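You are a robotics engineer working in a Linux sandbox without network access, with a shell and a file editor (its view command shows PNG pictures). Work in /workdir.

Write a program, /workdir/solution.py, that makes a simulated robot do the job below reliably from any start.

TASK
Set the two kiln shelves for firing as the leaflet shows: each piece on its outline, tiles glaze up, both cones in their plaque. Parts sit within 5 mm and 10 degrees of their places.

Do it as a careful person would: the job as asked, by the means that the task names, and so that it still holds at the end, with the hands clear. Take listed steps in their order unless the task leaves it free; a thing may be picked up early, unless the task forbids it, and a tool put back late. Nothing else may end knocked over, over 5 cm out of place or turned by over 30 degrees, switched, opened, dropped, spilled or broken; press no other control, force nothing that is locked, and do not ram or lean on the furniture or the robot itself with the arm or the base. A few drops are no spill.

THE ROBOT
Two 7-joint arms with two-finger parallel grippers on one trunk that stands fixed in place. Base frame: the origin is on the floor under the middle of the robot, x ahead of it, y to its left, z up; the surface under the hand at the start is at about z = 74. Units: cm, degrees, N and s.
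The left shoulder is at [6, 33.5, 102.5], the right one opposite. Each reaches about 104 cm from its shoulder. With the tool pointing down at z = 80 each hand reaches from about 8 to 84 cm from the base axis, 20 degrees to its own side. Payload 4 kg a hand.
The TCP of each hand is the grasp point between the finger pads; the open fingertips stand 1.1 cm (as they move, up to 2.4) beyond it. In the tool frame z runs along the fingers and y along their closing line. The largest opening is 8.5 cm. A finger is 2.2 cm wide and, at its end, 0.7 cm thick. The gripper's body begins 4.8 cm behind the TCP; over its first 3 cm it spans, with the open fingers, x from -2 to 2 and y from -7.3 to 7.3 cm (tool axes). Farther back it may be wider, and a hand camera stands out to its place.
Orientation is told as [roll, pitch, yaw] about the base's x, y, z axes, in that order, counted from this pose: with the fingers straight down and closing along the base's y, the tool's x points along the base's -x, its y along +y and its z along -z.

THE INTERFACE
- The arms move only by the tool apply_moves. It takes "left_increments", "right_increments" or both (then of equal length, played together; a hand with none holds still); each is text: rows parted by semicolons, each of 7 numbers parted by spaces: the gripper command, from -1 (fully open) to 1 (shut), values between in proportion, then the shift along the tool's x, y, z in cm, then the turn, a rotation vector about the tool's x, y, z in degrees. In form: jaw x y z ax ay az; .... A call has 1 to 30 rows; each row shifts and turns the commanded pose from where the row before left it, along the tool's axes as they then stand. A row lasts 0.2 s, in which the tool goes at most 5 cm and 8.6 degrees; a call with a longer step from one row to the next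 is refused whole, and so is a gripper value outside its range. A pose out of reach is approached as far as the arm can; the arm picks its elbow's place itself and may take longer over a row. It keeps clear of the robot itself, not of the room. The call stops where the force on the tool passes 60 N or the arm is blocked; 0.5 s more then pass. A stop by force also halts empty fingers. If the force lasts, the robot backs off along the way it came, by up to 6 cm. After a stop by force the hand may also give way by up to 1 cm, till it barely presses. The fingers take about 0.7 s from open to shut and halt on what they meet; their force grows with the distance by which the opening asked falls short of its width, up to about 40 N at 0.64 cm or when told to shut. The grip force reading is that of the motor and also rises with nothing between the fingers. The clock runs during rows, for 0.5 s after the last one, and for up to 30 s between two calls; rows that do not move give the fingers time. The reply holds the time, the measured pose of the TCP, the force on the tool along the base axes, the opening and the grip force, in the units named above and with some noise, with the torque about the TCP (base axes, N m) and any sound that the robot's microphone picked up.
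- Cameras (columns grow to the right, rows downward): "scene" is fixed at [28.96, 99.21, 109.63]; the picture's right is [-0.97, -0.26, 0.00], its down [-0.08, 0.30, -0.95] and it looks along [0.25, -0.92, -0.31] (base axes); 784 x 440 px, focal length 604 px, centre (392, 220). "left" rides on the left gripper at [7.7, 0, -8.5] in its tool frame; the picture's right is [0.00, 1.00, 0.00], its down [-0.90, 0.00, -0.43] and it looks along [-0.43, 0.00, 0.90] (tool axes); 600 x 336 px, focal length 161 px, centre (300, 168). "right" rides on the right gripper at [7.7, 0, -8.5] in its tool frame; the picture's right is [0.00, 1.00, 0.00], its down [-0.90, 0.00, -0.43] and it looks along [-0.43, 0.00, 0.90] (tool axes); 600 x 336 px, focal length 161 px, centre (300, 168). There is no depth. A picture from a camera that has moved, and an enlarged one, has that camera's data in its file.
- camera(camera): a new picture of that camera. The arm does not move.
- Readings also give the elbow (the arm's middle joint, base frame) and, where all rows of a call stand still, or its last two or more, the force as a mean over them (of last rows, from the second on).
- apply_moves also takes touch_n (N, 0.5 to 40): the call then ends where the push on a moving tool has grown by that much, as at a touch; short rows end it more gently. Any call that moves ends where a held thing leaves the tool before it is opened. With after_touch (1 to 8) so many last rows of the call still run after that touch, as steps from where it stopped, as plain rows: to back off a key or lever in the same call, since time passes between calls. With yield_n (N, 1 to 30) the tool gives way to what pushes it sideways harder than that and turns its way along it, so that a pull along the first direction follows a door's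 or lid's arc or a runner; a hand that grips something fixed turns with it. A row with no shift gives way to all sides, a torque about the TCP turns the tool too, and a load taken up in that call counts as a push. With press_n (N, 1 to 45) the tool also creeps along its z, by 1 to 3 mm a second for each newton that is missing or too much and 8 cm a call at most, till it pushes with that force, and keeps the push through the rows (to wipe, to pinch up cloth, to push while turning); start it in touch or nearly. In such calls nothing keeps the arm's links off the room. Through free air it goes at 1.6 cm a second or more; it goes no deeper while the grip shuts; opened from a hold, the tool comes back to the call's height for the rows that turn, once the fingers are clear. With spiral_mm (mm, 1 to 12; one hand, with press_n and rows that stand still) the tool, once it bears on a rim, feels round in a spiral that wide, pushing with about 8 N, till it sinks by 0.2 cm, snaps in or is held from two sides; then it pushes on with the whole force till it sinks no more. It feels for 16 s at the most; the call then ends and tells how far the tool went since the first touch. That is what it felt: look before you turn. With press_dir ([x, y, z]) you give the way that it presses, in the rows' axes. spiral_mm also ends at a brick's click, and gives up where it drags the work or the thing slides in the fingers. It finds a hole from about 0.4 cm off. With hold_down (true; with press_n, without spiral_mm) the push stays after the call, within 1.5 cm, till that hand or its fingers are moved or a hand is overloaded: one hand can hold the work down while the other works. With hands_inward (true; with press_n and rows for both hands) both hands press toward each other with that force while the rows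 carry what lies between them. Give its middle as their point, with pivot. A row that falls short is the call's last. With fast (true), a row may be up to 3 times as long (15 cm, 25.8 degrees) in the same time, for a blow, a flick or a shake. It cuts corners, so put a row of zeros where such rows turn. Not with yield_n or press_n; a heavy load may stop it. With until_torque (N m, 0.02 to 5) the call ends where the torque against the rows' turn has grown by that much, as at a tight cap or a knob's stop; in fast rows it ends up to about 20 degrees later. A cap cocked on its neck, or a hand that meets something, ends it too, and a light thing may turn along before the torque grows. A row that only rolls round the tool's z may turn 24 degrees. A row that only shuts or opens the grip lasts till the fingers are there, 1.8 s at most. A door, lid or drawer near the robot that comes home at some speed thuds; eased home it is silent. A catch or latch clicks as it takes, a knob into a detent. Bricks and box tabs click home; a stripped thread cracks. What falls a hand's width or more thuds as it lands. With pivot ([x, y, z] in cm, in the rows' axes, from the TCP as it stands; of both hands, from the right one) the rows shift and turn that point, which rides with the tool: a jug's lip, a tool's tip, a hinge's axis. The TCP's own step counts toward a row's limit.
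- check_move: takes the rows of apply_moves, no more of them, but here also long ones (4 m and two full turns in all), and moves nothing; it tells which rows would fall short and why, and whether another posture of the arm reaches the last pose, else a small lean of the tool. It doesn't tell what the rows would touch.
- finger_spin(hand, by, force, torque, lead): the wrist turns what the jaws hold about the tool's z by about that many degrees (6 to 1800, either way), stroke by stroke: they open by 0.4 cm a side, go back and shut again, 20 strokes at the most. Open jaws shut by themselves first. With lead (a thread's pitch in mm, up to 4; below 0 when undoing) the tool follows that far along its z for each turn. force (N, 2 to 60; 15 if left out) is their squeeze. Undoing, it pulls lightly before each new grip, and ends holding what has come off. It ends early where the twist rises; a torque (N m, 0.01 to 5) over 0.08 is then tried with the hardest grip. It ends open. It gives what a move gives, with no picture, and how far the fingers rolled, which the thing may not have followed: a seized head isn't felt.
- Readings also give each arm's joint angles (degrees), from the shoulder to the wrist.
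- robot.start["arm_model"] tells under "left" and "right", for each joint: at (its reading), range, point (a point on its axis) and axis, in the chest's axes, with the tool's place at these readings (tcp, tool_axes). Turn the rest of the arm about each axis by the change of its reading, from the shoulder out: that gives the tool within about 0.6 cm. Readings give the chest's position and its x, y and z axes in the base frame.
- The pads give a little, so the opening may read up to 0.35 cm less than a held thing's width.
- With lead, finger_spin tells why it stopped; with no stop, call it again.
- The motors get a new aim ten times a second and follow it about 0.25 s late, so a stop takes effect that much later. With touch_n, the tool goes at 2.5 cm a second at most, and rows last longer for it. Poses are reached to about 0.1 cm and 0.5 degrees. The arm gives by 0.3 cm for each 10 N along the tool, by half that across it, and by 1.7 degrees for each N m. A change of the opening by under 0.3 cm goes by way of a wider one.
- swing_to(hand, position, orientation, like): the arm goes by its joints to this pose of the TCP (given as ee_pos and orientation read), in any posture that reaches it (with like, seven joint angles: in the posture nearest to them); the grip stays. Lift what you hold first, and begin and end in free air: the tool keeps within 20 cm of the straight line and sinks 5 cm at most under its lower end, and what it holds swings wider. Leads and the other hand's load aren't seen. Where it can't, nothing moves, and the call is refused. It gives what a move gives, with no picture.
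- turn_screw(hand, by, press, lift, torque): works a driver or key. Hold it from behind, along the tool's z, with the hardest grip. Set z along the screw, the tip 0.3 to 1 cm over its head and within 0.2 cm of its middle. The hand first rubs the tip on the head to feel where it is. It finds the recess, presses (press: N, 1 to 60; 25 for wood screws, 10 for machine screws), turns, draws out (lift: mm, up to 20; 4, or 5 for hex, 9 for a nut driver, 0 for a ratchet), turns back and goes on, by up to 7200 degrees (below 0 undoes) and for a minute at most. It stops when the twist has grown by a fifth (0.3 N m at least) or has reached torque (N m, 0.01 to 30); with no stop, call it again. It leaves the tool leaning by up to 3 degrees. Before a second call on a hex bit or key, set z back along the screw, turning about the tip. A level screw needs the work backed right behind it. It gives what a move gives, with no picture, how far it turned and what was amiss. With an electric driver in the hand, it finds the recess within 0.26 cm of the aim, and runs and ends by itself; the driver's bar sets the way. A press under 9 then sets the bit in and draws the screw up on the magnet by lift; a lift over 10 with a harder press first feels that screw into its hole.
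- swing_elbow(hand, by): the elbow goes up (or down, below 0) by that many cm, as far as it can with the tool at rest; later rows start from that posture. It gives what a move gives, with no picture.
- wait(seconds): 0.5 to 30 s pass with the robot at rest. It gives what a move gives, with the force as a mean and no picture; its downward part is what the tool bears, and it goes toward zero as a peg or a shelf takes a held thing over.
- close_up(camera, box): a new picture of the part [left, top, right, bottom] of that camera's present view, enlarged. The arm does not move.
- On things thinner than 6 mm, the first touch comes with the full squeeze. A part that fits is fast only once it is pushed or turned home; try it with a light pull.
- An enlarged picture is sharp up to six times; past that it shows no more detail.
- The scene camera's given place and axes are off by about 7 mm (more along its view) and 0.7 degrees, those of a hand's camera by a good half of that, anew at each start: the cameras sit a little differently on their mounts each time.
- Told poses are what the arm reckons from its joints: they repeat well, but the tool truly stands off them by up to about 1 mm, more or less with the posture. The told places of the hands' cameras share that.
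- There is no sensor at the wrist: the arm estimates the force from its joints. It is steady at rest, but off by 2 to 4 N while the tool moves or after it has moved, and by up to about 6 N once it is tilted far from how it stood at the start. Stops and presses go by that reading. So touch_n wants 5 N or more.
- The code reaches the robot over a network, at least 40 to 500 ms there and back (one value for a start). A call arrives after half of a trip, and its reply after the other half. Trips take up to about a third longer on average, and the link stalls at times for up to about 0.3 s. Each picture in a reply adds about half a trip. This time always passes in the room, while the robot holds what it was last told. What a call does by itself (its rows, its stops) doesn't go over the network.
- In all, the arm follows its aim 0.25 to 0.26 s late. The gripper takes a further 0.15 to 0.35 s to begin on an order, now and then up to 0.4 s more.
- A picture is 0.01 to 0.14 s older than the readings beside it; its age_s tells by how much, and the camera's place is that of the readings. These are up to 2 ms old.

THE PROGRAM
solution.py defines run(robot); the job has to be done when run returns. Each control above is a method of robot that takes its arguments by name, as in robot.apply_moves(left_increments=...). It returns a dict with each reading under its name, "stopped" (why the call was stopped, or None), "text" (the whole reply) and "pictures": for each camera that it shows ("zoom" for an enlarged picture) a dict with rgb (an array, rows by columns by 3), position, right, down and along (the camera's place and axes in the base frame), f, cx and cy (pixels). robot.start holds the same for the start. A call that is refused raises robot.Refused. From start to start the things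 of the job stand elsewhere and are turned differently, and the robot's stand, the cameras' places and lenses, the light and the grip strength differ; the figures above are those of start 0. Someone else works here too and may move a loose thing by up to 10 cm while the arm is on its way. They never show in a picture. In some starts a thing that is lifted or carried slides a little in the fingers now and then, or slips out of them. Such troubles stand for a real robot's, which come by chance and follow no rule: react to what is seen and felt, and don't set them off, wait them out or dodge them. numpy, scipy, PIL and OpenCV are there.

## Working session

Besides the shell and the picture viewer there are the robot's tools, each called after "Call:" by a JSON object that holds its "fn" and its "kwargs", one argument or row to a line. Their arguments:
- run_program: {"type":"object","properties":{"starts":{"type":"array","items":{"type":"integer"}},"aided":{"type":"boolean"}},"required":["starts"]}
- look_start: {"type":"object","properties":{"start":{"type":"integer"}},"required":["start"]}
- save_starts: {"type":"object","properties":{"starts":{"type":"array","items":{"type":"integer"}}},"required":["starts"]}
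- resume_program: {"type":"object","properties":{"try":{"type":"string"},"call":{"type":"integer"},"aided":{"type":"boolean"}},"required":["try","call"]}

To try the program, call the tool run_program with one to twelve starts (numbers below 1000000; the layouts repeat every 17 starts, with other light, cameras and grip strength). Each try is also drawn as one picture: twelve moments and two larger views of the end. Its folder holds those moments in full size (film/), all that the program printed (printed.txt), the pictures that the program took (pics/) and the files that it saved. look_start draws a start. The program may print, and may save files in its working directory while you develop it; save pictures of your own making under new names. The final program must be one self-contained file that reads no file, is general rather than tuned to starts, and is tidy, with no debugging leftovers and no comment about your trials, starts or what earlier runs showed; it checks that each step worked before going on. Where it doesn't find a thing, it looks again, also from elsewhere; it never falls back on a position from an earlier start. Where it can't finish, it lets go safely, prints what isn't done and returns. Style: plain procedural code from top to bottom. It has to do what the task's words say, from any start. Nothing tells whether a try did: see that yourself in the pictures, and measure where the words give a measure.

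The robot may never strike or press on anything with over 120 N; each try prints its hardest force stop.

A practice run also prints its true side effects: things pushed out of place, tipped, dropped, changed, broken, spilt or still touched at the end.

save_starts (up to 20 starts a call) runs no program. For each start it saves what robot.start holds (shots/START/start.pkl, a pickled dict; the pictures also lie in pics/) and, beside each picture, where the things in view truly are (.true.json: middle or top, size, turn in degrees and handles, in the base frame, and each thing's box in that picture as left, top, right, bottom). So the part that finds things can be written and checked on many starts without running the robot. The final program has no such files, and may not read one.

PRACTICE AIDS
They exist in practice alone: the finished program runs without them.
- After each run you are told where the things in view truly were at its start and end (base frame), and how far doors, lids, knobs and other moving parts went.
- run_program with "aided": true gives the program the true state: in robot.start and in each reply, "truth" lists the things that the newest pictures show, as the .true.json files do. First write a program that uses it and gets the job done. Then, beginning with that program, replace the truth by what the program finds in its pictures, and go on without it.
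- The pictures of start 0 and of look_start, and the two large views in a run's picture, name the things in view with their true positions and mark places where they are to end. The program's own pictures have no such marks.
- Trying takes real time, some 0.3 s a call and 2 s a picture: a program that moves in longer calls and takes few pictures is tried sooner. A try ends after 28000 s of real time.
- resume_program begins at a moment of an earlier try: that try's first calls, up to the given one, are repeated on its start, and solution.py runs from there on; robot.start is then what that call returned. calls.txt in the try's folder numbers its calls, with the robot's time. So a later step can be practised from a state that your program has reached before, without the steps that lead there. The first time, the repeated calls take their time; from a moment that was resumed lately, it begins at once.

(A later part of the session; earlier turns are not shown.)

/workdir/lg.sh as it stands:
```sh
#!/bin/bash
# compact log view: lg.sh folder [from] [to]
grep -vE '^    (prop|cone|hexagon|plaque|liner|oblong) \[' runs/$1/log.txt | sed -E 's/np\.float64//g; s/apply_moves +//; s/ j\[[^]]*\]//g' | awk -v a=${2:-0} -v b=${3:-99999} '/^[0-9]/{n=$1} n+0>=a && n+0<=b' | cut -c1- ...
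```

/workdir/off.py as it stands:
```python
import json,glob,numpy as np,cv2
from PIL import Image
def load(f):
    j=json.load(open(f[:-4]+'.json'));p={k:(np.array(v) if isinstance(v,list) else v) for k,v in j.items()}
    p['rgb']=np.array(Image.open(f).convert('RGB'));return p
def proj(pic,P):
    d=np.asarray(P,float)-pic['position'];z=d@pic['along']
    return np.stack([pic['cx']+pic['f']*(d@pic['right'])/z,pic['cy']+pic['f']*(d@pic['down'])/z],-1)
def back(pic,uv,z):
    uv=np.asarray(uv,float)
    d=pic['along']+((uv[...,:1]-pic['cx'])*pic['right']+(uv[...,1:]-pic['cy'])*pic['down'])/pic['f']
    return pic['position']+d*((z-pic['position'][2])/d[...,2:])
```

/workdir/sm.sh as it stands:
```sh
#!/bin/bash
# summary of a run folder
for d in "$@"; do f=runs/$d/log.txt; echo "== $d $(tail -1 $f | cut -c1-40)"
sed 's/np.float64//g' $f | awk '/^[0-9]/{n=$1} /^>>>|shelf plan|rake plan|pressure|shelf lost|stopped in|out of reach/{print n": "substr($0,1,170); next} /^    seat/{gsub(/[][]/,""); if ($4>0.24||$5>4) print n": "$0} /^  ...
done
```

```bash
cd /workdir; ls; wc -l src/*.py; ./lg.sh 038_start54 140 175
```

```text
__pycache__
build.sh
col.py
dev.py
e1.py
ed.py
ex.sh
geo.py
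geo2.py
geo3.py
kin0.py
lg.sh
lib0.py
lib1.py
lint.py
mont.py
my
off.py
offl.py
p1_geom.py
p2_see.py
pics
runs
shots
sm.sh
solution.py
src
src_bak_029
src_bak_033
src_bak_037
start0
t1.py
t10.py
t11.py
t12.py
t13.py
t14.py
t15.py
t16.py
t17.py
t2.py
t3.py
t4.py
t5.py
t6.py
t7.py
t8.py
t9.py
x1.py
x2.py
x3.py
x5.py
  135 src/p1_geom.py
  222 src/p2_things.py
  182 src/p3_move.py
  187 src/p4_see.py
  253 src/p5_find.py
   94 src/p5_stray.py
  260 src/p6_plan.py
  475 src/p7_pieces.py
  180 src/p8_shelf.py
   36 src/p9_run.py
 2024 total
140 swing_elbow  232.2  
141 236.6 right n18 [91.02, -31.43, 82.69] [-0.1, 44.9, -150.4] gap 6.47 F[-0.4, -1.0, 0.5]  
142 camera right   
143 close_up right   
    measure hexagon [ 91.85 -30.65  73.92] [0.22 0.61 1.  ]
  plan 0.01s hexagon 1 ('right', [91.8, -30.6, 73.9], [-1.1, 0.0, 2.4, 0.0, 45.0, 0.0], 1.4, [44.7, -18.1, 76.1], (14.2), [])
144 240.9 right n6 [90.88, -31.31, 76.21] [-0.1, 44.9, -149.5] gap 6.47 F[-1.0, -0.1, 1.5]  
145 242.7 right n3 [90.87, -31.31, 76.23] [-0.1, 44.9, -149.6] gap 5.11 F[-1.5, -0.3, 1.3]  
146 249.2 right n25 [44.24, -17.14, 80.33] [0.0, 44.7, 111.3] gap 5.11 F[0.5, 0.1, 0.6]  
147 close_up right   
    gain 0.08
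    in hand hexagon [ 0.07 -0.07  0.03 -0.   -0.    0.02] 0.96 1.69
148 camera right   
    measure bottom shelf [43.28 -9.27 73.92] [0.22 0.11 1.  ]
149 251.2 right n2 [44.43, -16.91, 79.64] [0.0, 44.8, 111.3] gap 5.11 F[-1.3, -0.3, 1.6]  
150 252.9 right n5 [44.51, -16.95, 78.56] [0.0, 45.5, 111.3] gap 5.11 F[0.5, -0.1, 0.1]  
    lowered to [ 0.05 -0.02  0.06]
151 254.5 right n3 [44.51, -16.95, 78.57] [0.0, 45.5, 111.3] gap 5.69 F[0.4, -0.4, 0.7]  
152 255.7 right n3 [44.52, -16.95, 85.08] [0.0, 45.4, 111.3] gap 5.69 F[0.5, 0.6, 0.6]  
153 camera right   
    measure hexagon [ 44.91 -17.99  76.12] [0.05 0.01 0.83]
154 close_up right   
    measure hexagon [ 44.87 -17.93  76.12] [0.07 0.06 1.  ]
    measure bottom shelf [43.3  -9.27 73.92] [0.02 0.01 0.99]
    seat hexagon 7 [0.03 0.09]
  plan 0.13s prop 4 ('right', [64.9, -8.2, 73.9], [0.0, 0.0, 4.4, 0.0, -0.0, 0.0], 1.4, [46.3, 3.4, 76.1], (4.7), [])
  plan 0.13s prop 4 ('right', [64.9, -8.2, 73.9], [0.0, 0.0, 4.4, 0.0, -0.0, 0.0], 1.4, [46.3, 3.4, 76.1], (4.7), [])
155 swing_elbow  260.2  
156 266.3 right n24 [64.93, -8.25, 84.78] [0.0, -0.1, -107.5] gap 4.21 F[-0.4, 1.3, 0.5]  
157 camera right   
158 close_up right   
    measure prop [64.89 -8.   73.92] [0.21 0.43 1.  ]
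  plan 0.03s prop 1 ('right', [64.9, -8.0, 73.9], [0.0, 0.0, 4.4, 0.0, -0.0, 0.0], 1.4, [46.3, 3.4, 76.1], (1.4), [])
159 270.6 right n6 [64.84, -8.02, 78.35] [0.0, -0.1, -107.5] gap 4.21 F[0.5, 2.0, 0.2]  
160 272.4 right n3 [64.85, -8.03, 78.38] [0.0, -0.1, -107.5] gap 2.81 F[-0.2, 1.4, 1.2]  
161 274.9 right n9 [46.44, 3.38, 82.37] [0.1, 0.4, -128.8] gap 2.81 F[3.8, 0.1, 0.9]  
162 close_up right   
    gain 0.07
    in hand prop [ 0.08  0.03  0.   -0.02 -0.03  0.02] 0.55 0.94
163 camera right   
    measure bottom shelf [43.53 -9.17 73.92] [0.25 1.22 0.05]
164 278.7 right n11 [58.28, -24.16, 81.18] [0.0, 0.4, 179.6] gap 2.81 F[0.2, -1.5, 18.0]  
165 279.9 right n3 [58.6, -24.17, 80.99] [0.1, 0.8, 179.5] gap 2.81 F[0.7, -0.7, -0.7] stopped in row 2 (right hand): the force on the tool changed by as much as was aske
166 281.7 right n3 [58.59, -24.14, 81.0] [0.1, 0.8, 179.5] gap 3.39 F[0.0, -0.2, -0.3]  
167 282.9 right n3 [58.61, -24.17, 87.53] [0.1, 0.8, 179.5] gap 3.39 F[1.0, 1.4, -0.5]  
168 swing_elbow  284.6  
169 286.7 right n7 [53.63, -25.03, 91.58] [0.1, 11.8, -169.6] gap 8.50 F[0.8, 0.5, 0.3]  
170 camera right   
171 289.0 right n7 [51.96, -17.07, 86.21] [-0.1, 11.8, -160.4] gap 8.50 F[0.4, 0.5, 0.5]  
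172 camera right   
173 close_up right   
174 291.4 right n7 [44.42, -26.72, 86.17] [-0.1, 12.0, -170.0] gap 8.50 F[0.4, 0.3, -0.4]  
175 camera right   
```

```bash
cd /workdir; cat src/p1_geom.py src/p2_things.py src/p3_move.py
```

```text
"""Loads two kiln shelves as the leaflet shows: hexagons, props, upper shelf, plaque, tiles and cones.

The hand cameras find every piece. Each one is looked at before it is picked, again in the fingers over
its outline, and once more after it is let go. Both hands together carry the upper shelf.
"""
from contextlib import suppress
from functools import lru_cache
from itertools import product

import cv2
import numpy as np
from scipy.optimize import nnls
from scipy.spatial import ConvexHull
from scipy.spatial.transform import Rotation

# ---------------------------------------------------------------- poses (4 x 4 matrices; cm and degrees)

UP = np.array([0.0, 0.0, 1.0])
inv = np.linalg.inv
norm = np.linalg.norm


def pose(x=0.0, y=0.0, z=0.0, yaw=0.0, pitch=0.0, roll=0.0):
    T = np.eye(4)
    T[:3, :3] = Rotation.from_euler("xyz", [roll, pitch, yaw], degrees=True).as_matrix()
    T[:3, 3] = x, y, z
    return T


def twist(v):
    """The pose of a shift and a rotation vector."""
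    T = np.eye(4)
    T[:3, :3] = Rotation.from_rotvec(v[3:], degrees=True).as_matrix()
    T[:3, 3] = v[:3]
    return T


def untwist(T):
    return np.r_[T[:3, 3], Rotation.from_matrix(T[:3, :3]).as_rotvec(degrees=True)]


def apart(A, B):
    """The distance and the angle between two poses."""
    return norm(untwist(inv(A) @ B).reshape(2, 3), axis=1)


def moved(T, shift):
    T = T.copy()
    T[:3, 3] += shift
    return T


def carry(T, points):
    return np.asarray(points) @ T[:3, :3].T + T[:3, 3]


def bearing(way):
    return np.degrees(np.arctan2(way[1], way[0]))


def heading(angle):
    return np.array([np.cos(np.radians(angle)), np.sin(np.radians(angle)), 0.0])


def tilt_of(T):
    return np.degrees(np.arccos(np.clip(T[2, 2], -1, 1)))


def wrap(angle, period=360.0):
    return (angle + period / 2) % period - period / 2


def tool_pose(x, y, z, facing, pitch=0.0, roll=0.0):
    """Fingers down, the camera on the side `facing`; pitch swings the fingertips toward that side."""
    return pose(x, y, z, facing, -pitch, roll + 180)


def tool_numbers(T):
    roll, pitch, facing = Rotation.from_matrix(T[:3, :3]).as_euler("xyz", degrees=True)
    return np.r_[T[:3, 3], facing, -pitch, wrap(roll - 180)]


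# ---------------------------------------------------------------- convex solids

def rect(length, width, z, x=0.0, y=0.0):
    return np.array([[x + a * length / 2, y + b * width / 2, z] for a, b in ((1, 1), (-1, 1), (-1, -1), (1, -1))])


def polygon(sides, radius, z, x=0.0, y=0.0):
    a = np.arange(sides) * 2 * np.pi / sides
    return np.c_[x + radius * np.cos(a), y + radius * np.sin(a), np.full(sides, z)]


def ring(corners):
    return list(zip(corners, np.roll(corners, -1, axis=0)))


def prism(foot, top):
    return ring(foot) + ring(top) + list(zip(foot, top))


def solid(*corners):
    corners = np.vstack(corners)
    return {"corners": corners, "planes": np.unique(ConvexHull(corners).equations.round(6), axis=0)}


def placed(T, solids):
    back = inv(T)
    return [{"corners": carry(T, s["corners"]), "planes": s["planes"] @ back} for s in solids]


def levels(solids):
    """The lowest and the highest z of the solids."""
    z = np.concatenate([s["corners"][:, 2] for s in solids])
    return z.min(), z.max()


def beyond_faces(solids, targets):
    """For each pair, how far the target lies outside the solid's face that parts them best."""
    planes = np.vstack([s["planes"] for s in solids])
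    heights = planes[:, :3] @ np.vstack([s["corners"] for s in targets]).T + planes[:, 3:]
    least = np.minimum.reduceat(heights, np.cumsum([0] + [len(s["corners"]) for s in targets[:-1]]), axis=1)
    return np.maximum.reduceat(least, np.cumsum([0] + [len(s["planes"]) for s in solids[:-1]]), axis=0)


def distances(solids, targets):
    """The gap between each pair of solids: exact where it is small, else a lower bound."""
    gaps = np.maximum(beyond_faces(solids, targets), beyond_faces(targets, solids).T)
    for i, k in zip(*np.nonzero(gaps < 1.5)):
        links = (solids[i]["corners"][:, None] - targets[k]["corners"]).reshape(-1, 3)
        mix = nnls(np.vstack([links.T, np.ones(len(links))]), np.r_[0, 0, 0, 1.0], maxiter=1000)[0]
        gaps[i, k] = norm(mix @ links) / mix.sum()
    return gaps


# ---------------------------------------------------------------- the kit (origins at the middle of the foot)

def dots(segments, spacing):
    """Points along the segments, with the segments' directions."""
    points, ways = [], []
    for a, b in segments:
        n = max(1, round(norm(b - a) / spacing) - 1)
        points += [a + (b - a) * (k + 1) / (n + 1) for k in range(n)]
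        ways += [(b - a) / norm(b - a)] * n
    return np.array(points).reshape(-1, 3), np.array(ways).reshape(-1, 3)


def shape(solids, edges=(), lines=(), bevels=(), rims=(), feet=(), spacing=0.3, **facts):
    """A form: its solids, and what to look for in pictures.

    Lines are drawn ones, bevels show only in outline, rims are brighter on their inner side and feet darker."""
    groups = edges, lines, bevels, rims, feet
    points, ways = dots([segment for group in groups for segment in group], spacing)
    sort = np.repeat(["edge", "line", "bevel", "rim", "foot"], [len(dots(group, spacing)[0]) for group in groups])
    return {"solids": solids, "opaque": solids, "painted": [s["corners"] for s in solids],
            "glazed": False, "flat": False, "points": points, "ways": ways, "sort": sort, **facts}


def shelf_shape(length, width, height, outlines):
    top = rect(length, width, height)
    lines = [line for outline in outlines for line in ring(outline + height * UP)]
    return shape([solid(top, rect(length, width, 0))], rims=ring(top), lines=lines, spacing=0.7,
                 size=(length, width, height), turns=2)


def tile_shape(foot, top, **facts):
    """A bare wall up to the rim, then glaze, with a bevel from the brow to the top."""
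    rim, brow = foot + 0.72 * UP, foot + 0.88 * UP
    return shape([solid(foot, brow, top)], bevels=ring(brow) + ring(top), rims=ring(rim), feet=ring(foot),
                 painted=[np.vstack([rim, top])], glazed=True, flat=True, bites=[BITE], **facts)


HEXAGON_SPOTS = [(0, 3.342), (0, -3.342), *product((5.786, -5.786), [0]), *product((5.786, -5.786), (6.684, -6.684))]
PROP_SPOTS = list(product((11.77, -11.77), (5.586, -5.586)))
LINER_SPOTS = [(8.278, 4.19), (-8.278, -4.19)]
OBLONG_SPOTS = [(8.278, -3.591), (-8.278, 3.591)]
POCKET_SPOTS = [(2.8, 0), (-2.8, 0)]
BITE = 0.12
STAND_HEIGHT = 3.5
STAND_BARS = [(2.7, 9.3, STAND_HEIGHT, 7), (2.7, 9.3, STAND_HEIGHT, -7), (12, 3.1, 1.8, 0)]
PROP = rect(2.69, 2.69, 0), rect(2.69, 2.69, 5.05)
PLAQUE = rect(11.2, 3.4, 0), rect(11.2, 3.4, 1.2)
POCKETS = [edge for s in POCKET_SPOTS for edge in ring(rect(3.34, 2.74, 1.2, *s)) + ring(rect(2.94, 2.34, 1, *s))]
CARD = np.array([[15.2, 21.05, 26.5], [0, 21.05, 0.3], [0, -21.05, 0.3], [15.2, -21.05, 26.5]])
CONE_BASE = rect(2.77, 2.17, 0), rect(2.77, 2.17, 1.92)
CONE_SPIRE = polygon(3, 0.77, 1.92, 0.11), polygon(3, 0.26, 6.18, 0.6)

# turns: how many ways round it fits. holds: the camera's side and the width between the fingers.
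# bites: the fingertips' height over its foot. slack: how far from its middle it may be held.
FORMS = {
    "bottom shelf": shelf_shape(30, 22, 2.2, [polygon(6, 3.077, 0, *s) for s in HEXAGON_SPOTS]
                                + [rect(3.04, 3.04, 0, *s) for s in PROP_SPOTS]),
    "upper shelf": shelf_shape(28, 15, 1.5, [rect(3.64, 11.42, 0)] + [rect(10.42, 2.14, 0, *s) for s in LINER_SPOTS]
                               + [rect(10.42, 5.335, 0, *s) for s in OBLONG_SPOTS]),
    "hexagon": tile_shape(polygon(6, 2.91, 0), polygon(6, 2.81, 1.03),
                          turns=6, holds=[(a, 5.08) for a in range(0, 360, 60)], slack=[0]),
    "liner": tile_shape(rect(10.12, 1.86, 0), rect(9.94, 1.68, 1.03),
                        turns=2, holds=[(0, 1.9), (180, 1.9)], slack=[0, 2, -2, 3.8, -3.8]),
    "oblong": tile_shape(rect(10.12, 5.04, 0), rect(9.94, 4.86, 1.03),
                         turns=2, holds=[(0, 5.08), (180, 5.08)], slack=[0, 2, -2]),
    "prop": shape([solid(*PROP)], prism(*PROP) + ring(polygon(12, 0.66, 5.05)),
                  turns=4, holds=[(a, 2.8) for a in range(0, 360, 90)], bites=[2.0, 3.0], slack=[0]),
    "plaque": shape([solid(*PLAQUE)], prism(*PLAQUE) + POCKETS, opaque=[solid(PLAQUE[0], PLAQUE[0] + UP)],
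                    flat=True, turns=2, holds=[(0, 3.4), (180, 3.4)], bites=[BITE], slack=[0, 2, -2]),
    "cone": shape([solid(*CONE_BASE), solid(*CONE_SPIRE)], prism(*CONE_BASE) + prism(*CONE_SPIRE)[3:], spacing=0.2,
                  turns=1, holds=[(0, 2.2), (180, 2.2), (90, 2.8), (270, 2.8)], bites=[1.05], slack=[0]),
    "stand": shape([solid(rect(a, b, 0, x), rect(a, b, top, x)) for a, b, top, x in STAND_BARS]),
    "leaflet": shape([solid(rect(20.4, 42.1, 0, 10.2), CARD)], rims=ring(CARD)[:3], spacing=1.5),
    "wall": shape([solid(rect(4, 300, 0, 22.2), rect(4, 300, 80, 22.2))]),
}

# What each kind of piece goes on, and where on it.
SEATS = {
    "hexagon": ("bottom shelf", [pose(*s, 2.2) for s in HEXAGON_SPOTS]),
    "prop": ("bottom shelf", [pose(*s, 2.2) for s in PROP_SPOTS]),
    "upper shelf": ("bottom shelf", [pose(z=7.28)]),
    "plaque": ("upper shelf", [pose(z=1.5, yaw=90)]),
    "liner": ("upper shelf", [pose(*s, 1.5) for s in LINER_SPOTS]),
    "oblong": ("upper shelf", [pose(*s, 1.5) for s in OBLONG_SPOTS]),
    "cone": ("plaque", [pose(*s, 0.52) for s in POCKET_SPOTS]),
}
PIECES = ("prop", "plaque", "cone", "oblong", "liner", "hexagon")
POSTURES = {"upright": pose(), "upside down": pose(roll=180), "left up": pose(roll=90), "right up": pose(roll=-90),
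            "back up": pose(pitch=90), "front up": pose(pitch=-90)}


def corners_of(kind):
    return FORMS[kind]["solids"][0]["corners"]


def radius_of(kind):
    return norm(corners_of(kind)[:, :2], axis=1).max()


def middle_of(kind, T):
    return carry(T, (corners_of(kind).min(axis=0) + corners_of(kind).max(axis=0)) / 2)


def resting(kind, posture):
    """The pose of a piece that lies over the origin in that posture."""
    turn = POSTURES[posture]
    return moved(turn, -np.r_[middle_of(kind, turn)[:2], carry(turn, corners_of(kind))[:, 2].min()])


def posture_of(kind, T):
    """The posture into which a piece so turned would settle."""
    return max(POSTURES, key=lambda name: POSTURES[name][2, :3] @ (T[2, :3] / np.ptp(corners_of(kind), axis=0)))


# ---------------------------------------------------------------- the robot

SIDE = {"left": 1, "right": -1}
UPPER_ARM, FOREARM, WRIST_TO_TCP = 42.1, 31.4, 31.0
EASY_POSTURE = [-36, 27, 0, 84, 0, 69, 36]
FULL_GAP = 8.5
HAND_BODY = [solid(rect(6, 6, -5.85), polygon(8, 4.8, -11), polygon(8, 4.8, -35), rect(3, 4, -8.5, -5)),
             solid(rect(6, 6, -12.5, 7), rect(3, 5, -7, 8))]


def fingertip(gap):
    """How far the fingertips stand beyond the TCP."""
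    return np.sqrt(5.75 ** 2 - (gap / 2 - 0.57) ** 2) - 3.3


@lru_cache(None)
def hand_solids(gap):
    """Both fingers with their links, then the palm and, last, the camera; in the tool's frame."""
    g, tip = gap / 2, fingertip(gap)
    bars = [(1.1, (g, tip), (g + 0.75, tip), (g, tip - 3.8), (g + 0.75, tip - 3.8)),
            (0.9, (g + 0.3, tip - 1.4), (g + 1.4, tip - 1.9), (g + 3.1, tip - 4.9), (g + 3.1, tip - 5.6),
             (g + 0.3, tip - 5)),
            (1.95, (g + 0.15, tip - 4.2), (g + 0.8, tip - 3.8), (g + 1.4, tip - 4.5), (2.2, -8), (0.7, -7.4)),
            (1.4, (g + 2, tip - 5), (g + 3.1, tip - 5), (6.9, -8.5), (6.2, -9.4), (3, -9))]
    finger = [solid([[s * half, y, z] for y, z in corners for s in (1, -1)]) for half, *corners in bars]
    return finger + placed(pose(yaw=180), finger) + HAND_BODY


def hand_at(T, gap):
    return placed(T, hand_solids(round(min(gap, FULL_GAP), 1)))


# ---------------------------------------------------------------- what is known so far

ARMS = {hand: {"mount": np.eye(4), "load": [], "asked": FULL_GAP, "missed": []} for hand in SIDE}
TABLE = {"z": 74.0}
THINGS = []
CHECKS = {}


def all_of(kind):
    return [thing for thing in THINGS if thing["kind"] == kind]


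def the(kind):
    return next(iter(all_of(kind)), None)


def set_pose(thing, T):
    """A thing's bulk reaches down to the table: what is clear of it can be lowered there from above."""
    solids = placed(T, FORMS[thing["kind"]]["solids"])
    bulk = [solid(s["corners"] + 0.1 * UP, s["corners"] * [1, 1, 0]) for s in solids]
    thing.update(T=T, solids=solids, bulk=bulk)


def remember(kind, T, **facts):
    """Lost: not seen where it was. Astray: not flat on its foot. Seat: the place that it was seen to sit on."""
    THINGS.append({"kind": kind, "lost": False, "astray": False, "seat": None,
                   "checked": False, "inspected": False, **facts})
    set_pose(THINGS[-1], T)
    return THINGS[-1]


def foot_of(thing):
    return levels(thing["solids"])[0]


def top_of(thing):
    return levels(thing["solids"])[1]


def others(*things):
    return [other for other in THINGS if not any(other is thing for thing in things)]


def load_on(thing):
    """What is seated on this thing."""
    return [other for other in THINGS if other["seat"] is not None and SEATS[other["kind"]][0] == thing["kind"]]


def set_pose_with_load(thing, T):
    for other in load_on(thing):
        set_pose_with_load(other, T @ inv(thing["T"]) @ other["T"])
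    set_pose(thing, T)


def unseat(piece):
    for thing in (*load_on(piece), piece):
        thing.update(seat=None, checked=False)


def forget(*things):
    THINGS[:] = others(*things)


def seats_of(kinds):
    return [(kind, seat) for kind in kinds for seat in range(len(SEATS[kind][1]))]


def empty_seats(kinds):
    taken = [(thing["kind"], thing["seat"]) for thing in THINGS if not thing["lost"]]
    return [place for place in seats_of(kinds) if place not in taken]


def solids_of(things):
    return [s for thing in things for s in thing["solids"]]


# ---------------------------------------------------------------- moving the arms

def take_readings(reply):
    for hand, arm in ARMS.items():
        arm["at"] = pose(*reply[hand + "_ee_pos"], *reply[hand + "_orientation"][::-1]) @ pose(pitch=180)
        arm["gap"] = reply[hand + "_finger_gap"]
        arm["force"] = np.array(reply[hand + "_contact_force"])
        arm["joints"] = reply[hand + "_joint angles"]
        arm["elbow"] = np.array(reply[hand + "_elbow"])


def shoulder(hand):
    return np.array([6.0, 33.5 * SIDE[hand], 102.5])


def raised_elbow(hand, T):
    """Where the wrist is for this tool pose, and the elbow at its highest."""
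    wrist = T[:3, 3] - WRIST_TO_TCP * T[:3, 2]
    span = norm(wrist - shoulder(hand))
    along = (wrist - shoulder(hand)) / span
    over = UP - along * along[2]
    cosine = min(1, (UPPER_ARM ** 2 + span ** 2 - FOREARM ** 2) / (2 * UPPER_ARM * span))
    return wrist, shoulder(hand) + UPPER_ARM * (cosine * along + np.sqrt(1 - cosine ** 2) * over / norm(over))


def strain(hand, T, leeway=0.0):
    """A cost for how near this pose takes the arm to the ends of its joints; infinite beyond them."""
    wrist, elbow = raised_elbow(hand, T)
    span = norm(wrist - shoulder(hand))
    forearm = (wrist - elbow) / norm(wrist - elbow)
    outward = heading(bearing(wrist - shoulder(hand)))
    inward = outward * forearm[2] - UP * (forearm @ outward)
    bend = np.degrees(np.arctan2(inward @ T[:3, 2], forearm @ T[:3, 2]))
    turn = abs(bearing(forearm @ T[:3, :3]))
    trunk = np.hypot(wrist[0] - 6, max(0, SIDE[hand] * wrist[1] - 5, -SIDE[hand] * wrist[1] - 40))
    if not (27 - leeway < span < 72 + leeway / 2 and 8 - 10 * leeway < bend < 112 and turn < 155 + 5 * leeway
            and trunk > 17 - 2 * leeway):
        return np.inf
    if any(np.abs(T - missed).max() < 1 and np.abs(T - missed)[:3, :3].max() < 0.1 for missed in ARMS[hand]["missed"]):
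        return np.inf
    return max(0, span - 67, 33 - span, 22 - trunk) + max(0, 25 - bend, bend - 100) / 4 + (turn / 90) ** 3


def leg(hand, A, B, pace=1.0):
    """The poses, one for each row, from A to B. The hand turns the way that its last joint allows."""
    a, b = tool_numbers(A), tool_numbers(B)
    for numbers, T in ((a, A), (b, B)):
        outward = bearing(raised_elbow(hand, T)[0] - shoulder(hand))
        if apart(T, ARMS[hand]["aim"]).max() < 1:
            outward -= SIDE[hand] * ARMS[hand]["joints"][6]
        numbers[3] = outward + wrap(numbers[3] - outward)
    if abs(wrap(b[3] - a[3])) < 15:
        b[3] = a[3] + wrap(b[3] - a[3])
    rows = int(np.ceil(max(norm(b[:3] - a[:3]) / 4.8, norm(b[3:] - a[3:]) / 7.5, 0.01) / pace))
    return [tool_pose(*(a + (b - a) * (k + 1) / rows)) for k in range(rows)]


def through(hand, *poses, pace=1.0):
    """The rows from where the hand is through these poses."""
    stops = [ARMS[hand]["aim"], *poses]
    return [T for A, B in zip(stops, stops[1:]) for T in leg(hand, A, B, pace)]


def increments(paths):
    """Each hand's path, written as rows."""
    texts = {}
    for hand, path in paths.items():
        jaw = np.clip(1 - 2 * ARMS[hand]["asked"] / FULL_GAP, -1, 1)
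        steps = [untwist(inv(A) @ B) for A, B in zip([ARMS[hand]["aim"], *path], path)]
        texts[hand + "_increments"] = ";".join(" ".join(f"{v:.4f}" for v in [jaw, *step]) for step in steps)
    return texts


def play(robot, paths, **options):
    """Move each hand along its path. Tells whether all of them got to the end."""
    for first in range(0, max(map(len, paths.values())), 30):
        parts = {hand: path[first:first + 30] for hand, path in paths.items()}
        try:
            reply = robot.apply_moves(**increments(parts), **options)
        except robot.Refused:
            return False
        take_readings(reply)
        cut_short = bool(reply["stopped"]) or "out of reach" in reply["text"]
        for hand, part in parts.items():
            arm = ARMS[hand]
            if hand + " hand out of reach" in reply["text"]:
                arm["missed"].append(paths[hand][-1])
            share = 1 if cut_short else 0 if len(paths) == 2 else 0.3
            arm["aim"] = part[-1] @ twist(share * untwist(inv(part[-1]) @ arm["at"]))
        if cut_short:
            return False
    return True


def go(robot, hand, *poses, pace=1.0, **options):
    return play(robot, {hand: through(hand, *poses, pace=pace)}, **options)


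def set_gap(robot, hand, gap):
    ARMS[hand]["asked"] = gap
    return play(robot, {hand: [ARMS[hand]["aim"]] * 3})


def gaps_to(solids, things):
    """How near the solids come to each of the things."""
    if not things:
        return np.zeros(0)
    gaps = distances(solids, [s for thing in things for s in thing["bulk"]]).min(axis=0)
    return np.minimum.reduceat(gaps, np.cumsum([0] + [len(thing["bulk"]) for thing in things[:-1]]))


def way_cost(hand, stops, gap):
    """A cost for going through these poses, which grows steeply when the way is tight or out of reach."""
    path = [T for A, B in zip(stops, stops[1:]) for T in leg(hand, A, B, 0.5)]
    effort = np.minimum([strain(hand, T, leeway=1) for T in path], 90).max()
    room = 1.5
    for T in path:
        body = hand_at(T, gap) + placed(T, ARMS[hand]["load"])
        room = min([room, *gaps_to(body, THINGS)])
        if room < 0.1:
            break
    return effort + np.interp(room, (0, 0.5, 1.5), (200, 30, 0)) + 0.05 * len(path)


def travel(robot, hand, goal, gap=None):
    """Rise no higher than is needed to clear everything, cross over, and come down to the goal."""
    arm = ARMS[hand]
    start = arm["aim"]
    arm["asked"] = arm["asked"] if gap is None else gap
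    middle = (start[:3, 3] + goal[:3, 3]) / 2
    easy = shoulder(hand) + 58 * heading(bearing(middle - shoulder(hand)))
    plumb = [tool_pose(*tool_numbers(T)[:4]) for T in (start, goal)]
    detours = [[], [(start, middle)], [(goal, middle)], [(start, easy), (goal, easy)], [(T, middle) for T in plumb]]
    lowest = max(goal[2, 3], min(start[2, 3], TABLE["z"] + 18))
    best, least = None, np.inf
    for slanting, extra, detour in product((False, True), (0, 1.5, 3, 4.5, 6, 8, 11, 15), detours):
        cost = extra + 2 * len(detour) + 12 * slanting
        if cost < least:
            spots = [(start, start[:3, 3]), *detour, (goal, goal[:3, 3])]
            stops = [moved(T, np.r_[spot[:2], lowest + extra] - T[:3, 3]) for T, spot in spots]
            if slanting or start[2, 3] > stops[0][2, 3]:
                stops[0] = start
            cost += way_cost(hand, stops, max(arm["asked"], arm["gap"]))
            if cost < least:
                best, least = stops, cost
    return go(robot, hand, best[0], *best, goal, goal)


def lift_elbow(robot, hand):
    sag = raised_elbow(hand, ARMS[hand]["at"])[1][2] - ARMS[hand]["elbow"][2]
    if sag > 1.5:
        with suppress(robot.Refused):
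            take_readings(robot.swing_elbow(hand=hand, by=float(sag)))


def twisted(hand):
    """Whether the arm has drifted into a posture that leaves its joints little room."""
    joints = np.array(ARMS[hand]["joints"])
    return joints[1] < 0 or np.abs(joints[[0, 2, 4]]).max() > 105


def park(robot, hand):
    """Bring the hand to its place at the side, with the arm in its easy posture."""
    arm, rest = ARMS[hand], tool_pose(45, 62 * SIDE[hand], TABLE["z"] + 24, 0)
    if apart(arm["aim"], rest)[0] > 2:
        lift_elbow(robot, hand)
        travel(robot, hand, rest)
    if (twisted(hand) or apart(arm["aim"], rest)[0] > 2) and arm["at"][2, 3] > TABLE["z"] + 18:
        with suppress(robot.Refused):
            place = rest[:3, 3].tolist()
            take_readings(robot.swing_to(hand=hand, position=place, orientation=[0, 0, 180], like=EASY_POSTURE))
            arm.update(aim=arm["at"], missed=[])


def take_turn(robot, hand):
    """Get the other hand out of the way, and this arm's elbow up."""
    park(robot, "left" if hand == "right" else "right")
    if twisted(hand):
        park(robot, hand)
    lift_elbow(robot, hand)
```

```bash
cd /workdir; cat offl.py; ls runs/038_start54 | head -20; ls runs/038_start54/film; sed -n 150,170p runs/038_start54/calls.txt | cut -c1-200
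```

```text
import re,glob,json,pickle,sys,time
exec(''.join(open(f).read() for f in sorted(glob.glob('/workdir/src/p*.py'))))
from off import load
from PIL import Image
np.set_printoptions(suppress=True,linewidth=200)
def fview(f,hand=None,gap=8.5,pic=None):
    p=pic or load(f);hand=hand or ('left' if 'left' in f else 'right')
    T=np.eye(4);T[:3]=np.c_[Rotation.from_matrix(np.c_[p['right'],p['down'],p['along']]).as_matrix(),p['position']]
    for h,a in ARMS.items(): a['at']=T@inv(CAMERA) if h==hand else pose(0,SIDE[h]*200,200);a['gap']=gap
    v=make_view(hand,p);v['rgb']=p['rgb'];return v
COL={'hexagon':(255,120,200),'prop':(255,255,0),'cone':(255,128,0),'plaque':(160,40,20),'liner':(140,60,255),'oblong':(0,220,0)}
def draw(v,things=None,scale=1.5,masks=False):
    im=(v['rgb'] if 'rgb' in v else v['image'].astype(np.uint8)).copy()
    if masks:
        im//=3
        im[v['colours']['table']]=(40,40,90);im[v['colours']['pale']]=(200,200,200)
        for k,c in COL.items(): im[v['colours'][k]]=c
    im=cv2.resize(im,None,fx=scale,fy=scale,interpolation=cv2.INTER_NEAREST if masks else cv2.INTER_CUBIC)
    for t in (THINGS if things is None else things):
        f=FORMS[t['kind']];T=t['T']
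        P=carry(T,f['points']) if len(f['points']) else carry(T,dots(ring(f['solids'][0]['corners'][:4]),0.5)[0])
        if len(f['points']): P=P[~hidden(eye(v)[:3,3],P,placed(T,f['solids']),-0.02)]
        P=P[in_sight(v,P)]
        for p in project(v,P): cv2.circle(im,tuple((((p+.5)*scale-.5)*16).astype(int)),10,(0,255,255) if t.get('lost') else (255,0,0),-1,cv2.LINE_AA,4)
    return im
def sheet(ims,cols=2,out='my/m.png'):
    ims=list(ims)+[np.zeros_like(ims[0])]*(-len(ims)%cols)
    Image.fromarray(np.vstack([np.hstack(ims[i:i+cols]) for i in range(0,len(ims),cols)])).save(out)
def show():
    for t in THINGS: print(t['kind'],t['T'][:3,3].round(1),round(bearing(t['T'][:,0])),'LOST' if t.get('lost') else '',end='; ')
    print()
def state(d,n):
    s=pickle.load(open(f'{d}/st{n:03d}.pkl','rb'));THINGS.clear();TABLE.update(s['TABLE'])
    for h in SIDE: ARMS[h].update(s['ARMS'][h])
    for t in s['THINGS']: remember(t.pop('kind'),t.pop('T'),**t)
    num=lambda q:int(re.findall(r'\d+',q.split('/')[-1])[0]);sts=sorted(map(num,glob.glob(f'{d}/st*.pkl')))
    f=sorted([q for q in glob.glob(f'{d}/pics/*.png') if '/000_' not in q],key=num)[sts.index(n)-len(sts)];p=load(f);v=make_view(s['hand'],p);v['rgb']=p['rgb'];return v
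def crop(v,things,P,w=150,size=600,masks=False):
    k=size/w;im=draw(v,things,k,masks);u,r=(project(v,np.array(P))*k).astype(int)
    im=np.pad(im,((size,size),(size,size),(0,0)));h=size//2
    return im[r+size-h:r+size+h,u+size-h:u+size+h]
def load_pose(arm,kind):
    c=arm['load'][0]['corners'];f=FORMS[kind]['solids'][0]['corners'];k=min(len(c),len(f));c=c[:k];f=f[:k]
    R=Rotation.align_vectors(c-c.mean(0),f-f.mean(0))[0].as_matrix();Gi=np.eye(4);Gi[:3,:3]=R;Gi[:3,3]=c.mean(0)-R@f.mean(0)
    return arm['at']@Gi
def dots8(segments,spacing):
    P=[a+(b-a)*(k+1)/9 for a,b in segments for k in range(8)];W=[(b-a)/norm(b-a) for a,b in segments for k in range(8)]
    return np.array(P).reshape(-1,3),np.array(W).reshape(-1,3)
def pfit(items,fn,p0,sp,reaches=(.25,.2,.12,.1,.08),ps=(.2,.2,.03,3)):
    """items: (view,T,screens); every view gets its own small offset"""
    global dots
    old=dots;dots=dots8
    p0=np.array(p0,float);n=len(p0);x=np.zeros(n+4*len(items))
    P=lambda y,i:items[i][1]@pose(*y[n+4*i:n+4*i+4])
    for reach in reaches:
        f=fn(*(p0+x[:n]));found=[find_edges(it[0],f,P(x,i),reach,it[2]) for i,it in enumerate(items)]
        w=np.concatenate([e['weight'] for e in found if e])
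        def res(y):
            f=fn(*(p0+y[:n]));return np.concatenate([misses([{**e,'points':f['points'][e['seen']]}],P(y,i)) for i,e in enumerate(found) if e])
        x=solve(res,w,x,list(sp)+list(ps)*len(items),reach/2)
    r=res(x);print(fn.__name__,(p0+x[:n]).round(3),'med',np.median(abs(r[w>.5])).round(3),'\n',x[n:].reshape(-1,4).round(2).tolist())
    dots=old
def topview(extra=(),title='',k=4):
    im=np.full((100*k,130*k,3),255,np.uint8);px=lambda c:np.int32(np.c_[(65-c[:,1])*k,(100-c[:,0])*k])
    for t in THINGS:
        for s in t['solids']: cv2.polylines(im,[cv2.convexHull(px(s['corners']))],True,{**COL,'prop':(160,160,0)}.get(t['kind'],(0,0,0)),1,cv2.LINE_AA)
    for s in extra: cv2.polylines(im,[cv2.convexHull(px(s['corners']))],True,(0,0,255),1,cv2.LINE_AA)
    for h in SIDE: cv2.circle(im,tuple(px(shoulder(h)[None])[0]),5,(0,0,0))
    cv2.putText(im,title,(10,25),0,.8,(0,0,0));im[-1]=0;im[:,-1]=0;return im
calls.txt
film
film.png
log.txt
pics
printed.txt
solution.py
st005.pkl
st007.pkl
st009.pkl
st011.pkl
st014.pkl
st016.pkl
st018.pkl
st020.pkl
st023.pkl
st025.pkl
st027.pkl
st029.pkl
st032.pkl
00_0s.png
01_26s.png
02_70s.png
03_102s.png
04_132s.png
05_176s.png
06_249s.png
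07_319s.png
08_398s.png
09_494s.png
10_691s.png
11_804s.png
150 252.9 s apply_moves
151 254.5 s apply_moves
152 255.7 s apply_moves
153 255.9 s camera
154 256.2 s close_up
155 260.2 s swing_elbow
156 266.3 s apply_moves
157 266.4 s camera
158 266.7 s close_up
159 270.6 s apply_moves
160 272.4 s apply_moves
161 274.9 s apply_moves
162 275.0 s close_up
163 275.7 s camera
164 278.7 s apply_moves
165 279.9 s apply_moves
166 281.7 s apply_moves
167 282.9 s apply_moves
168 284.6 s swing_elbow
169 286.7 s apply_moves
170 286.8 s camera
```

```bash
cd /workdir; ./sm.sh 038_start51 038_start52 038_start53 038_start54 038_start55 038_start56 038_start57 038_start58 038_start59 038_start60 038_start61 038_start62 2>&1 | cut -c1-220 | head -150
```

```text
== 038_start51 real 1172.5126683712006 cpu 43.315182446
223:   shelf plan 1.16s ((0, 0, 1, 1), (4.3), [(0, 5, [15.1, -0.0, -0.0, 180.0, 12.0, 0.0], []), (180, 5, [-15.1, 0.0, -0.0, -0.0, 12.0, 0.0], [])])
234:     pressure 20.043135281074246 every row is in reach
308:   rake plan 0.58s ('left', [81.1, 36.8, 77.9, 0.0, 15.0, 0.0], [-8.0, -13.9, 0.0], 0.3, None, (8.8), [])
311:   rake plan 0.65s ('left', [81.1, 36.8, 77.9, 0.0, 15.0, 0.0], [-8.0, -13.9, 0.0], 0.3, None, (8.8), [])
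314: 314 apply_moves  583.2 left n3 [81.08, 36.84, 77.66] [0.1, 15.1, -180.0] gap 0.20 F[0.3, 0.1, -0.3] j[2, 66, 17, 48, -20, 53, 13] stopped in row 3 (left hand): the force 
374:     inspect plaque 0 0.66 False 0.32 0.3 
377:     seat plaque 0 0.31 0.68
384: >>> Both shelves are set.
== 038_start52 real 1268.0327775478363 cpu 57.903543323
114: >>> The hexagon was not where the fingers closed; looking again.
244:   shelf plan 1.15s ((0, 0, -1, 1), (10.3), [(0, 5, [15.1, 0.0, -0.0, 0.0, -12.0, 0.0], []), (180, 2.5, [-15.2, 0.0, 0.4, -0.0, 7.0, 0.0], [])])
255:     pressure 17.840546566048168 every row is in reach
297: 297 apply_moves  469.2 left n17 [68.29, 39.12, 86.77] [0.2, 0.4, 105.2] gap 0.75 F[-1.4, -4.1, -0.3] j[-16, 54, -25, 57, 21, 72, 69] stopped in row 8 (left hand): the hel
297: >>> The liner slipped out of the fingers; looking for it.
448: >>> Both shelves are set.
== 038_start53 real 1151.6650350093842 cpu 47.146591271
171:     seat prop 0 0.25 1.13
218:     seat prop 3 0.26 0.96
226:     inspect prop 0 0.85 False 0.39 0.25
237:     seat prop 0 0.4  0.49
258:   shelf plan 1.14s ((1, 0, 1, -1), (13.4), [(0, 4, [15.2, -0.1, 0.3, 180.0, 12.0, -9.0], []), (180, 5, [-15.1, 0.0, 0.1, 180.0, -7.0, 0.0], [])])
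269:     pressure 17.765981142169785 every row is in reach
382: 382 apply_moves  638.6 left n5 [51.4, -1.99, 87.89] [-0.4, 32.4, 92.7] gap 2.20 F[-0.7, 0.5, -0.2] j[-4, 46, -44, 96, 4, 31, 59] stopped in row 4 (left hand): the force o
382:     lowered to  0.14 -0.05  0.89
398:     inspect liner 0 0.64 False 0.35 0.41
405:     seat oblong 0 0.3  0.46
406: >>> Both shelves are set.
== 038_start54 real 1316.9348027706146 cpu 61.180865485
165: 165 apply_moves  279.9 right n3 [58.6, -24.17, 80.99] [0.1, 0.8, 179.5] gap 2.81 F[0.7, -0.7, -0.7] j[-12, 51, -39, 86, 37, 55, -38] stopped in row 2 (right hand): the fo
179:     shelf lost bottom shelf
242: 242 apply_moves  411.2 right n14 [41.99, -18.04, 83.83] [-0.2, 0.2, -175.1] gap 1.60 F[0.5, 1.1, 0.3] j[32, 28, 13, 115, -10, 38, -7] stopped in row 12 (right hand): the 
242: >>> The prop slipped out of the fingers; looking for it.
261: 261 apply_moves  442.3 right n17 [55.05, -12.1, 79.38] [-0.2, 11.2, -53.6] gap 1.60 F[-0.3, 0.7, -0.7] j[1, 53, -30, 82, 15, 54, 96] stopped in row 10 (right hand): the h
261: >>> The prop slipped out of the fingers; looking for it.
308:   shelf plan 1.34s ((0, 0, 1, 1), (9.4), [(0, 5, [15.1, -0.0, -0.0, 180.0, 12.0, 0.0], []), (180, 2.5, [-15.2, -0.3, 0.5, -0.0, 12.0, 19.0], [])])
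320:     pressure 18.79487809252994 every row is in reach
395:   rake plan 0.37s ('left', [91.2, 24.7, 77.8, -30.0, 45.0, 0.0], [0.0, 7.0, 0.0], 0.3, None, (15.7), [])
398:   rake plan 0.35s ('left', [91.2, 24.6, 77.8, -30.0, 45.0, 0.0], [0.0, 7.0, 0.0], 0.3, None, (15.8), [])
401: 401 apply_moves  684.3 left n3 [91.16, 24.6, 77.51] [-0.4, 45.0, 149.7] gap 0.31 F[-0.8, 1.6, 2.1] j[-8, 72, -15, 52, -30, 23, 62] stopped in row 3 (left hand): the force
462:     inspect plaque 0 0.89 False 0.36 0.22
465:     seat plaque 0 0.34 0.27
471:     seat cone 1 0.32 0.58
472: >>> Both shelves are set.
== 038_start55 real 1240.2906866073608 cpu 48.237281975
118: 118 apply_moves  217.7 right n5 [47.77, -6.78, 78.96] [0.2, 11.8, -113.2] gap 5.07 F[0.0, -1.5, 1.7] j[21, 40, -10, 106, -2, 25, 41] stopped in row 5 (right hand): the fo
118:     lowered to 0.02 0.04 0.34
136:   rake plan 0.27s ('right', [96.1, -27.9, 77.9, 30.0, 45.0, 0.0], [-6.1, -3.5, 0.0], 0.3, None, (17.8), [])
139:   rake plan 0.28s ('right', [96.2, -28.0, 77.9, 30.0, 45.0, 0.0], [-6.1, -3.5, 0.0], 0.3, None, (17.8), [])
142: 142 apply_moves  261.9 right n3 [96.23, -28.05, 77.48] [-0.1, 45.0, -150.2] gap 0.27 F[1.1, -1.5, 1.6] j[-8, 82, -16, 26, -19, 38, 52] stopped in row 3 (right hand): the 
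242:   shelf plan 1.20s ((0, 0, 1, -1), (7.0), [(0, 5, [15.1, -0.0, -0.0, 180.0, 12.0, 0.0], []), (180, 5, [-15.1, 0.0, -0.0, 180.0, -12.0, 0.0], [])])
255:     pressure 15.993566130153553 every row is in reach
333:   rake plan 0.37s ('left', [92.6, 29.3, 78.1, 0.0, 30.0, 0.0], [-16.0, 0.0, 0.0], 0.3, None, (19.0), [])
337:   rake plan 0.36s ('left', [92.7, 29.5, 78.1, 0.0, 30.0, 0.0], [-16.0, 0.0, 0.0], 0.3, None, (20.4), [])
340: 340 apply_moves  612.5 left n3 [92.77, 29.42, 77.7] [0.1, 30.0, 179.8] gap 0.37 F[1.3, -1.3, 1.4] j[5, 76, 11, 28, -11, 46, 1] stopped in row 3 (left hand): the force on 
404:     seat plaque 0 0.31 0.6 
411: >>> Both shelves are set.
== 038_start56 real 1038.6556515693665 cpu 35.470265326
51:     seat hexagon 0 0.26 0.  
100:     in hand hexagon -0.1   0.06  0.04 -0.   -8.61 -0.01 0.95 1.25
106:     lowered to 0.08 0.03 0.35
221:   shelf plan 1.39s ((0, 0, 1, 1), (15.6), [(0, 4, [15.2, -0.1, 0.3, 180.0, 12.0, -9.0], []), (180, 5, [-15.1, 0.0, -0.0, -0.0, 12.0, 0.0], [])])
233:     pressure 16.336413522798324 every row is in reach
355: >>> Both shelves are set.
== 038_start57 real 1078.1008443832397 cpu 35.169777265
220:   shelf plan 1.13s ((0, 0, 1, 1), (3.6), [(0, 5, [15.1, -0.0, -0.0, 180.0, 12.0, 0.0], []), (180, 5, [-15.1, 0.0, -0.0, -0.0, 12.0, 0.0], [])])
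232:     pressure 18.9757977444551 every row is in reach
365: >>> Both shelves are set.
== 038_start58 real 1123.1837067604065 cpu 35.77897135
219:   shelf plan 1.17s ((0, 0, 1, -1), (11.6), [(0, 2.5, [15.2, -0.3, 0.5, 180.0, 12.0, -19.0], []), (180, 5, [-15.1, 0.0, -0.0, 180.0, -12.0, 0.0], [])])
231:     pressure 17.84417348243212 every row is in reach
276:     seat liner 0 0.25 0.17
303: 303 apply_moves  545.9 left n5 [38.86, -19.12, 85.41] [0.0, 0.1, 171.2] gap 5.08 F[-2.1, 0.2, 2.2] j[57, 51, -2, 62, 2, 66, -50] stopped in row 5 (left hand): the force o
303:     lowered to  0.09 -0.06  0.55
315:     seat oblong 0 0.3  0.25
365: >>> Both shelves are set.
== 038_start59 real 1257.6422305107117 cpu 52.415482869
107:     seat hexagon 4 0.28 0.59
142:     in hand hexagon  0.21 -0.03 -0.02 -0.   -6.77  0.01 1.0 1.5
148: 148 apply_moves  276.1 right n5 [65.96, -20.45, 78.86] [0.4, 28.8, 150.8] gap 5.08 F[-2.9, 0.5, 1.1] j[44, 52, 36, 94, -12, 22, -44] stopped in row 5 (right hand): the fo
148:     lowered to 0.01 0.05 0.45
233:   shelf plan 1.34s ((0, 0, 1, 1), (14.7), [(0, 5, [15.3, -0.0, 0.7, 180.0, 12.0, 0.0], []), (180, 5, [-15.1, 0.0, -0.0, -0.0, 12.0, 0.0], [])])
244:     pressure 17.55988977818957 every row is in reach
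318:   rake plan 0.37s ('left', [89.1, 30.0, 78.0, 0.0, 30.0, 0.0], [-16.0, 0.0, 0.0], 0.3, None, (13.1), [])
321:   rake plan 0.36s ('left', [89.2, 30.0, 78.0, 0.0, 30.0, 0.0], [-16.0, 0.0, 0.0], 0.3, None, (13.3), [])
324: 324 apply_moves  619.4 left n3 [89.14, 29.98, 77.66] [-0.1, 30.1, -179.9] gap 0.28 F[-0.6, -0.3, 0.9] j[11, 70, 24, 47, -31, 38, 12] stopped in row 3 (left hand): the for
326: 326 apply_moves  625.7 left n3 [73.5, 29.96, 80.46] [0.3, 31.0, -179.7] gap 0.20 F[0.6, -1.0, 3.5] j[10, 48, 11, 92, -32, 11, 25] stopped in row 3 (left hand): the held t
358:     in hand cone   0.08  -0.04   0.52  -0.06 -10.39  -0.13 0.84 0.52
388:     inspect plaque 0 0.52 False 0.16 0.15
401: >>> Both shelves are set.
== 038_start60 real 1107.8220677375793 cpu 42.130417516
225:     inspect hexagon 4 0.54 False 0.06 0.52
225:     inspect prop 3 0.78 False 0.44 0.52
234:     seat prop 3 0.36 0.82
254:     inspect hexagon 4 0.54 False 0.11 1.99
254:   shelf plan 1.38s ((0, 0, 1, 1), (8.7), [(0, 4, [15.2, -0.1, 0.3, 180.0, 12.0, -9.0], []), (180, 5, [-15.1, 0.0, -0.0, -0.0, 12.0, 0.0], [])])
265:     pressure 18.480053733066747 every row is in reach
386:     inspect plaque 0 0.67 False 0.34 0.03
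390:     seat plaque 0 0.3  0.16
397: >>> Both shelves are set.
== 038_start61 real 998.2922940254211 cpu 35.373946644
216:     inspect prop 3 0.9 False 0.34 0.38
219:     seat prop 3 0.31 0.35
219:   shelf plan 1.13s ((0, 0, 1, -1), (12.9), [(0, 5, [15.3, -0.0, 0.7, 180.0, 12.0, 0.0], []), (180, 5, [-15.1, 0.0, -0.0, 180.0, -12.0, 0.0], [])])
230:     pressure 16.949727274482875 every row is in reach
350:     inspect liner 1 0.81 False 0.41 0.06
354: >>> Both shelves are set.
== 038_start62 real 1377.5048866271973 cpu 49.517775883
235:   shelf plan 1.03s ((0, 0, 1, 1), (3.6), [(0, 5, [15.1, -0.0, -0.0, 180.0, 12.0, 0.0], []), (180, 5, [-15.1, 0.0, -0.0, -0.0, 12.0, 0.0], [])])
246:     pressure 17.815133901768228 every row is in reach
363:     seat cone 1 0.37 1.83
383:     inspect plaque 0 0.74 False 0.46 0.28
383:     inspect liner 0 0.66 False 0.32 0.19
386:     seat plaque 0 0.44 0.23
432:     seat liner 0 0.33 0.49
464:     inspect liner 0 0.64 False 0.33 0.14
467:     seat cone 0 0.28 0.47
468: >>> Both shelves are set.
```

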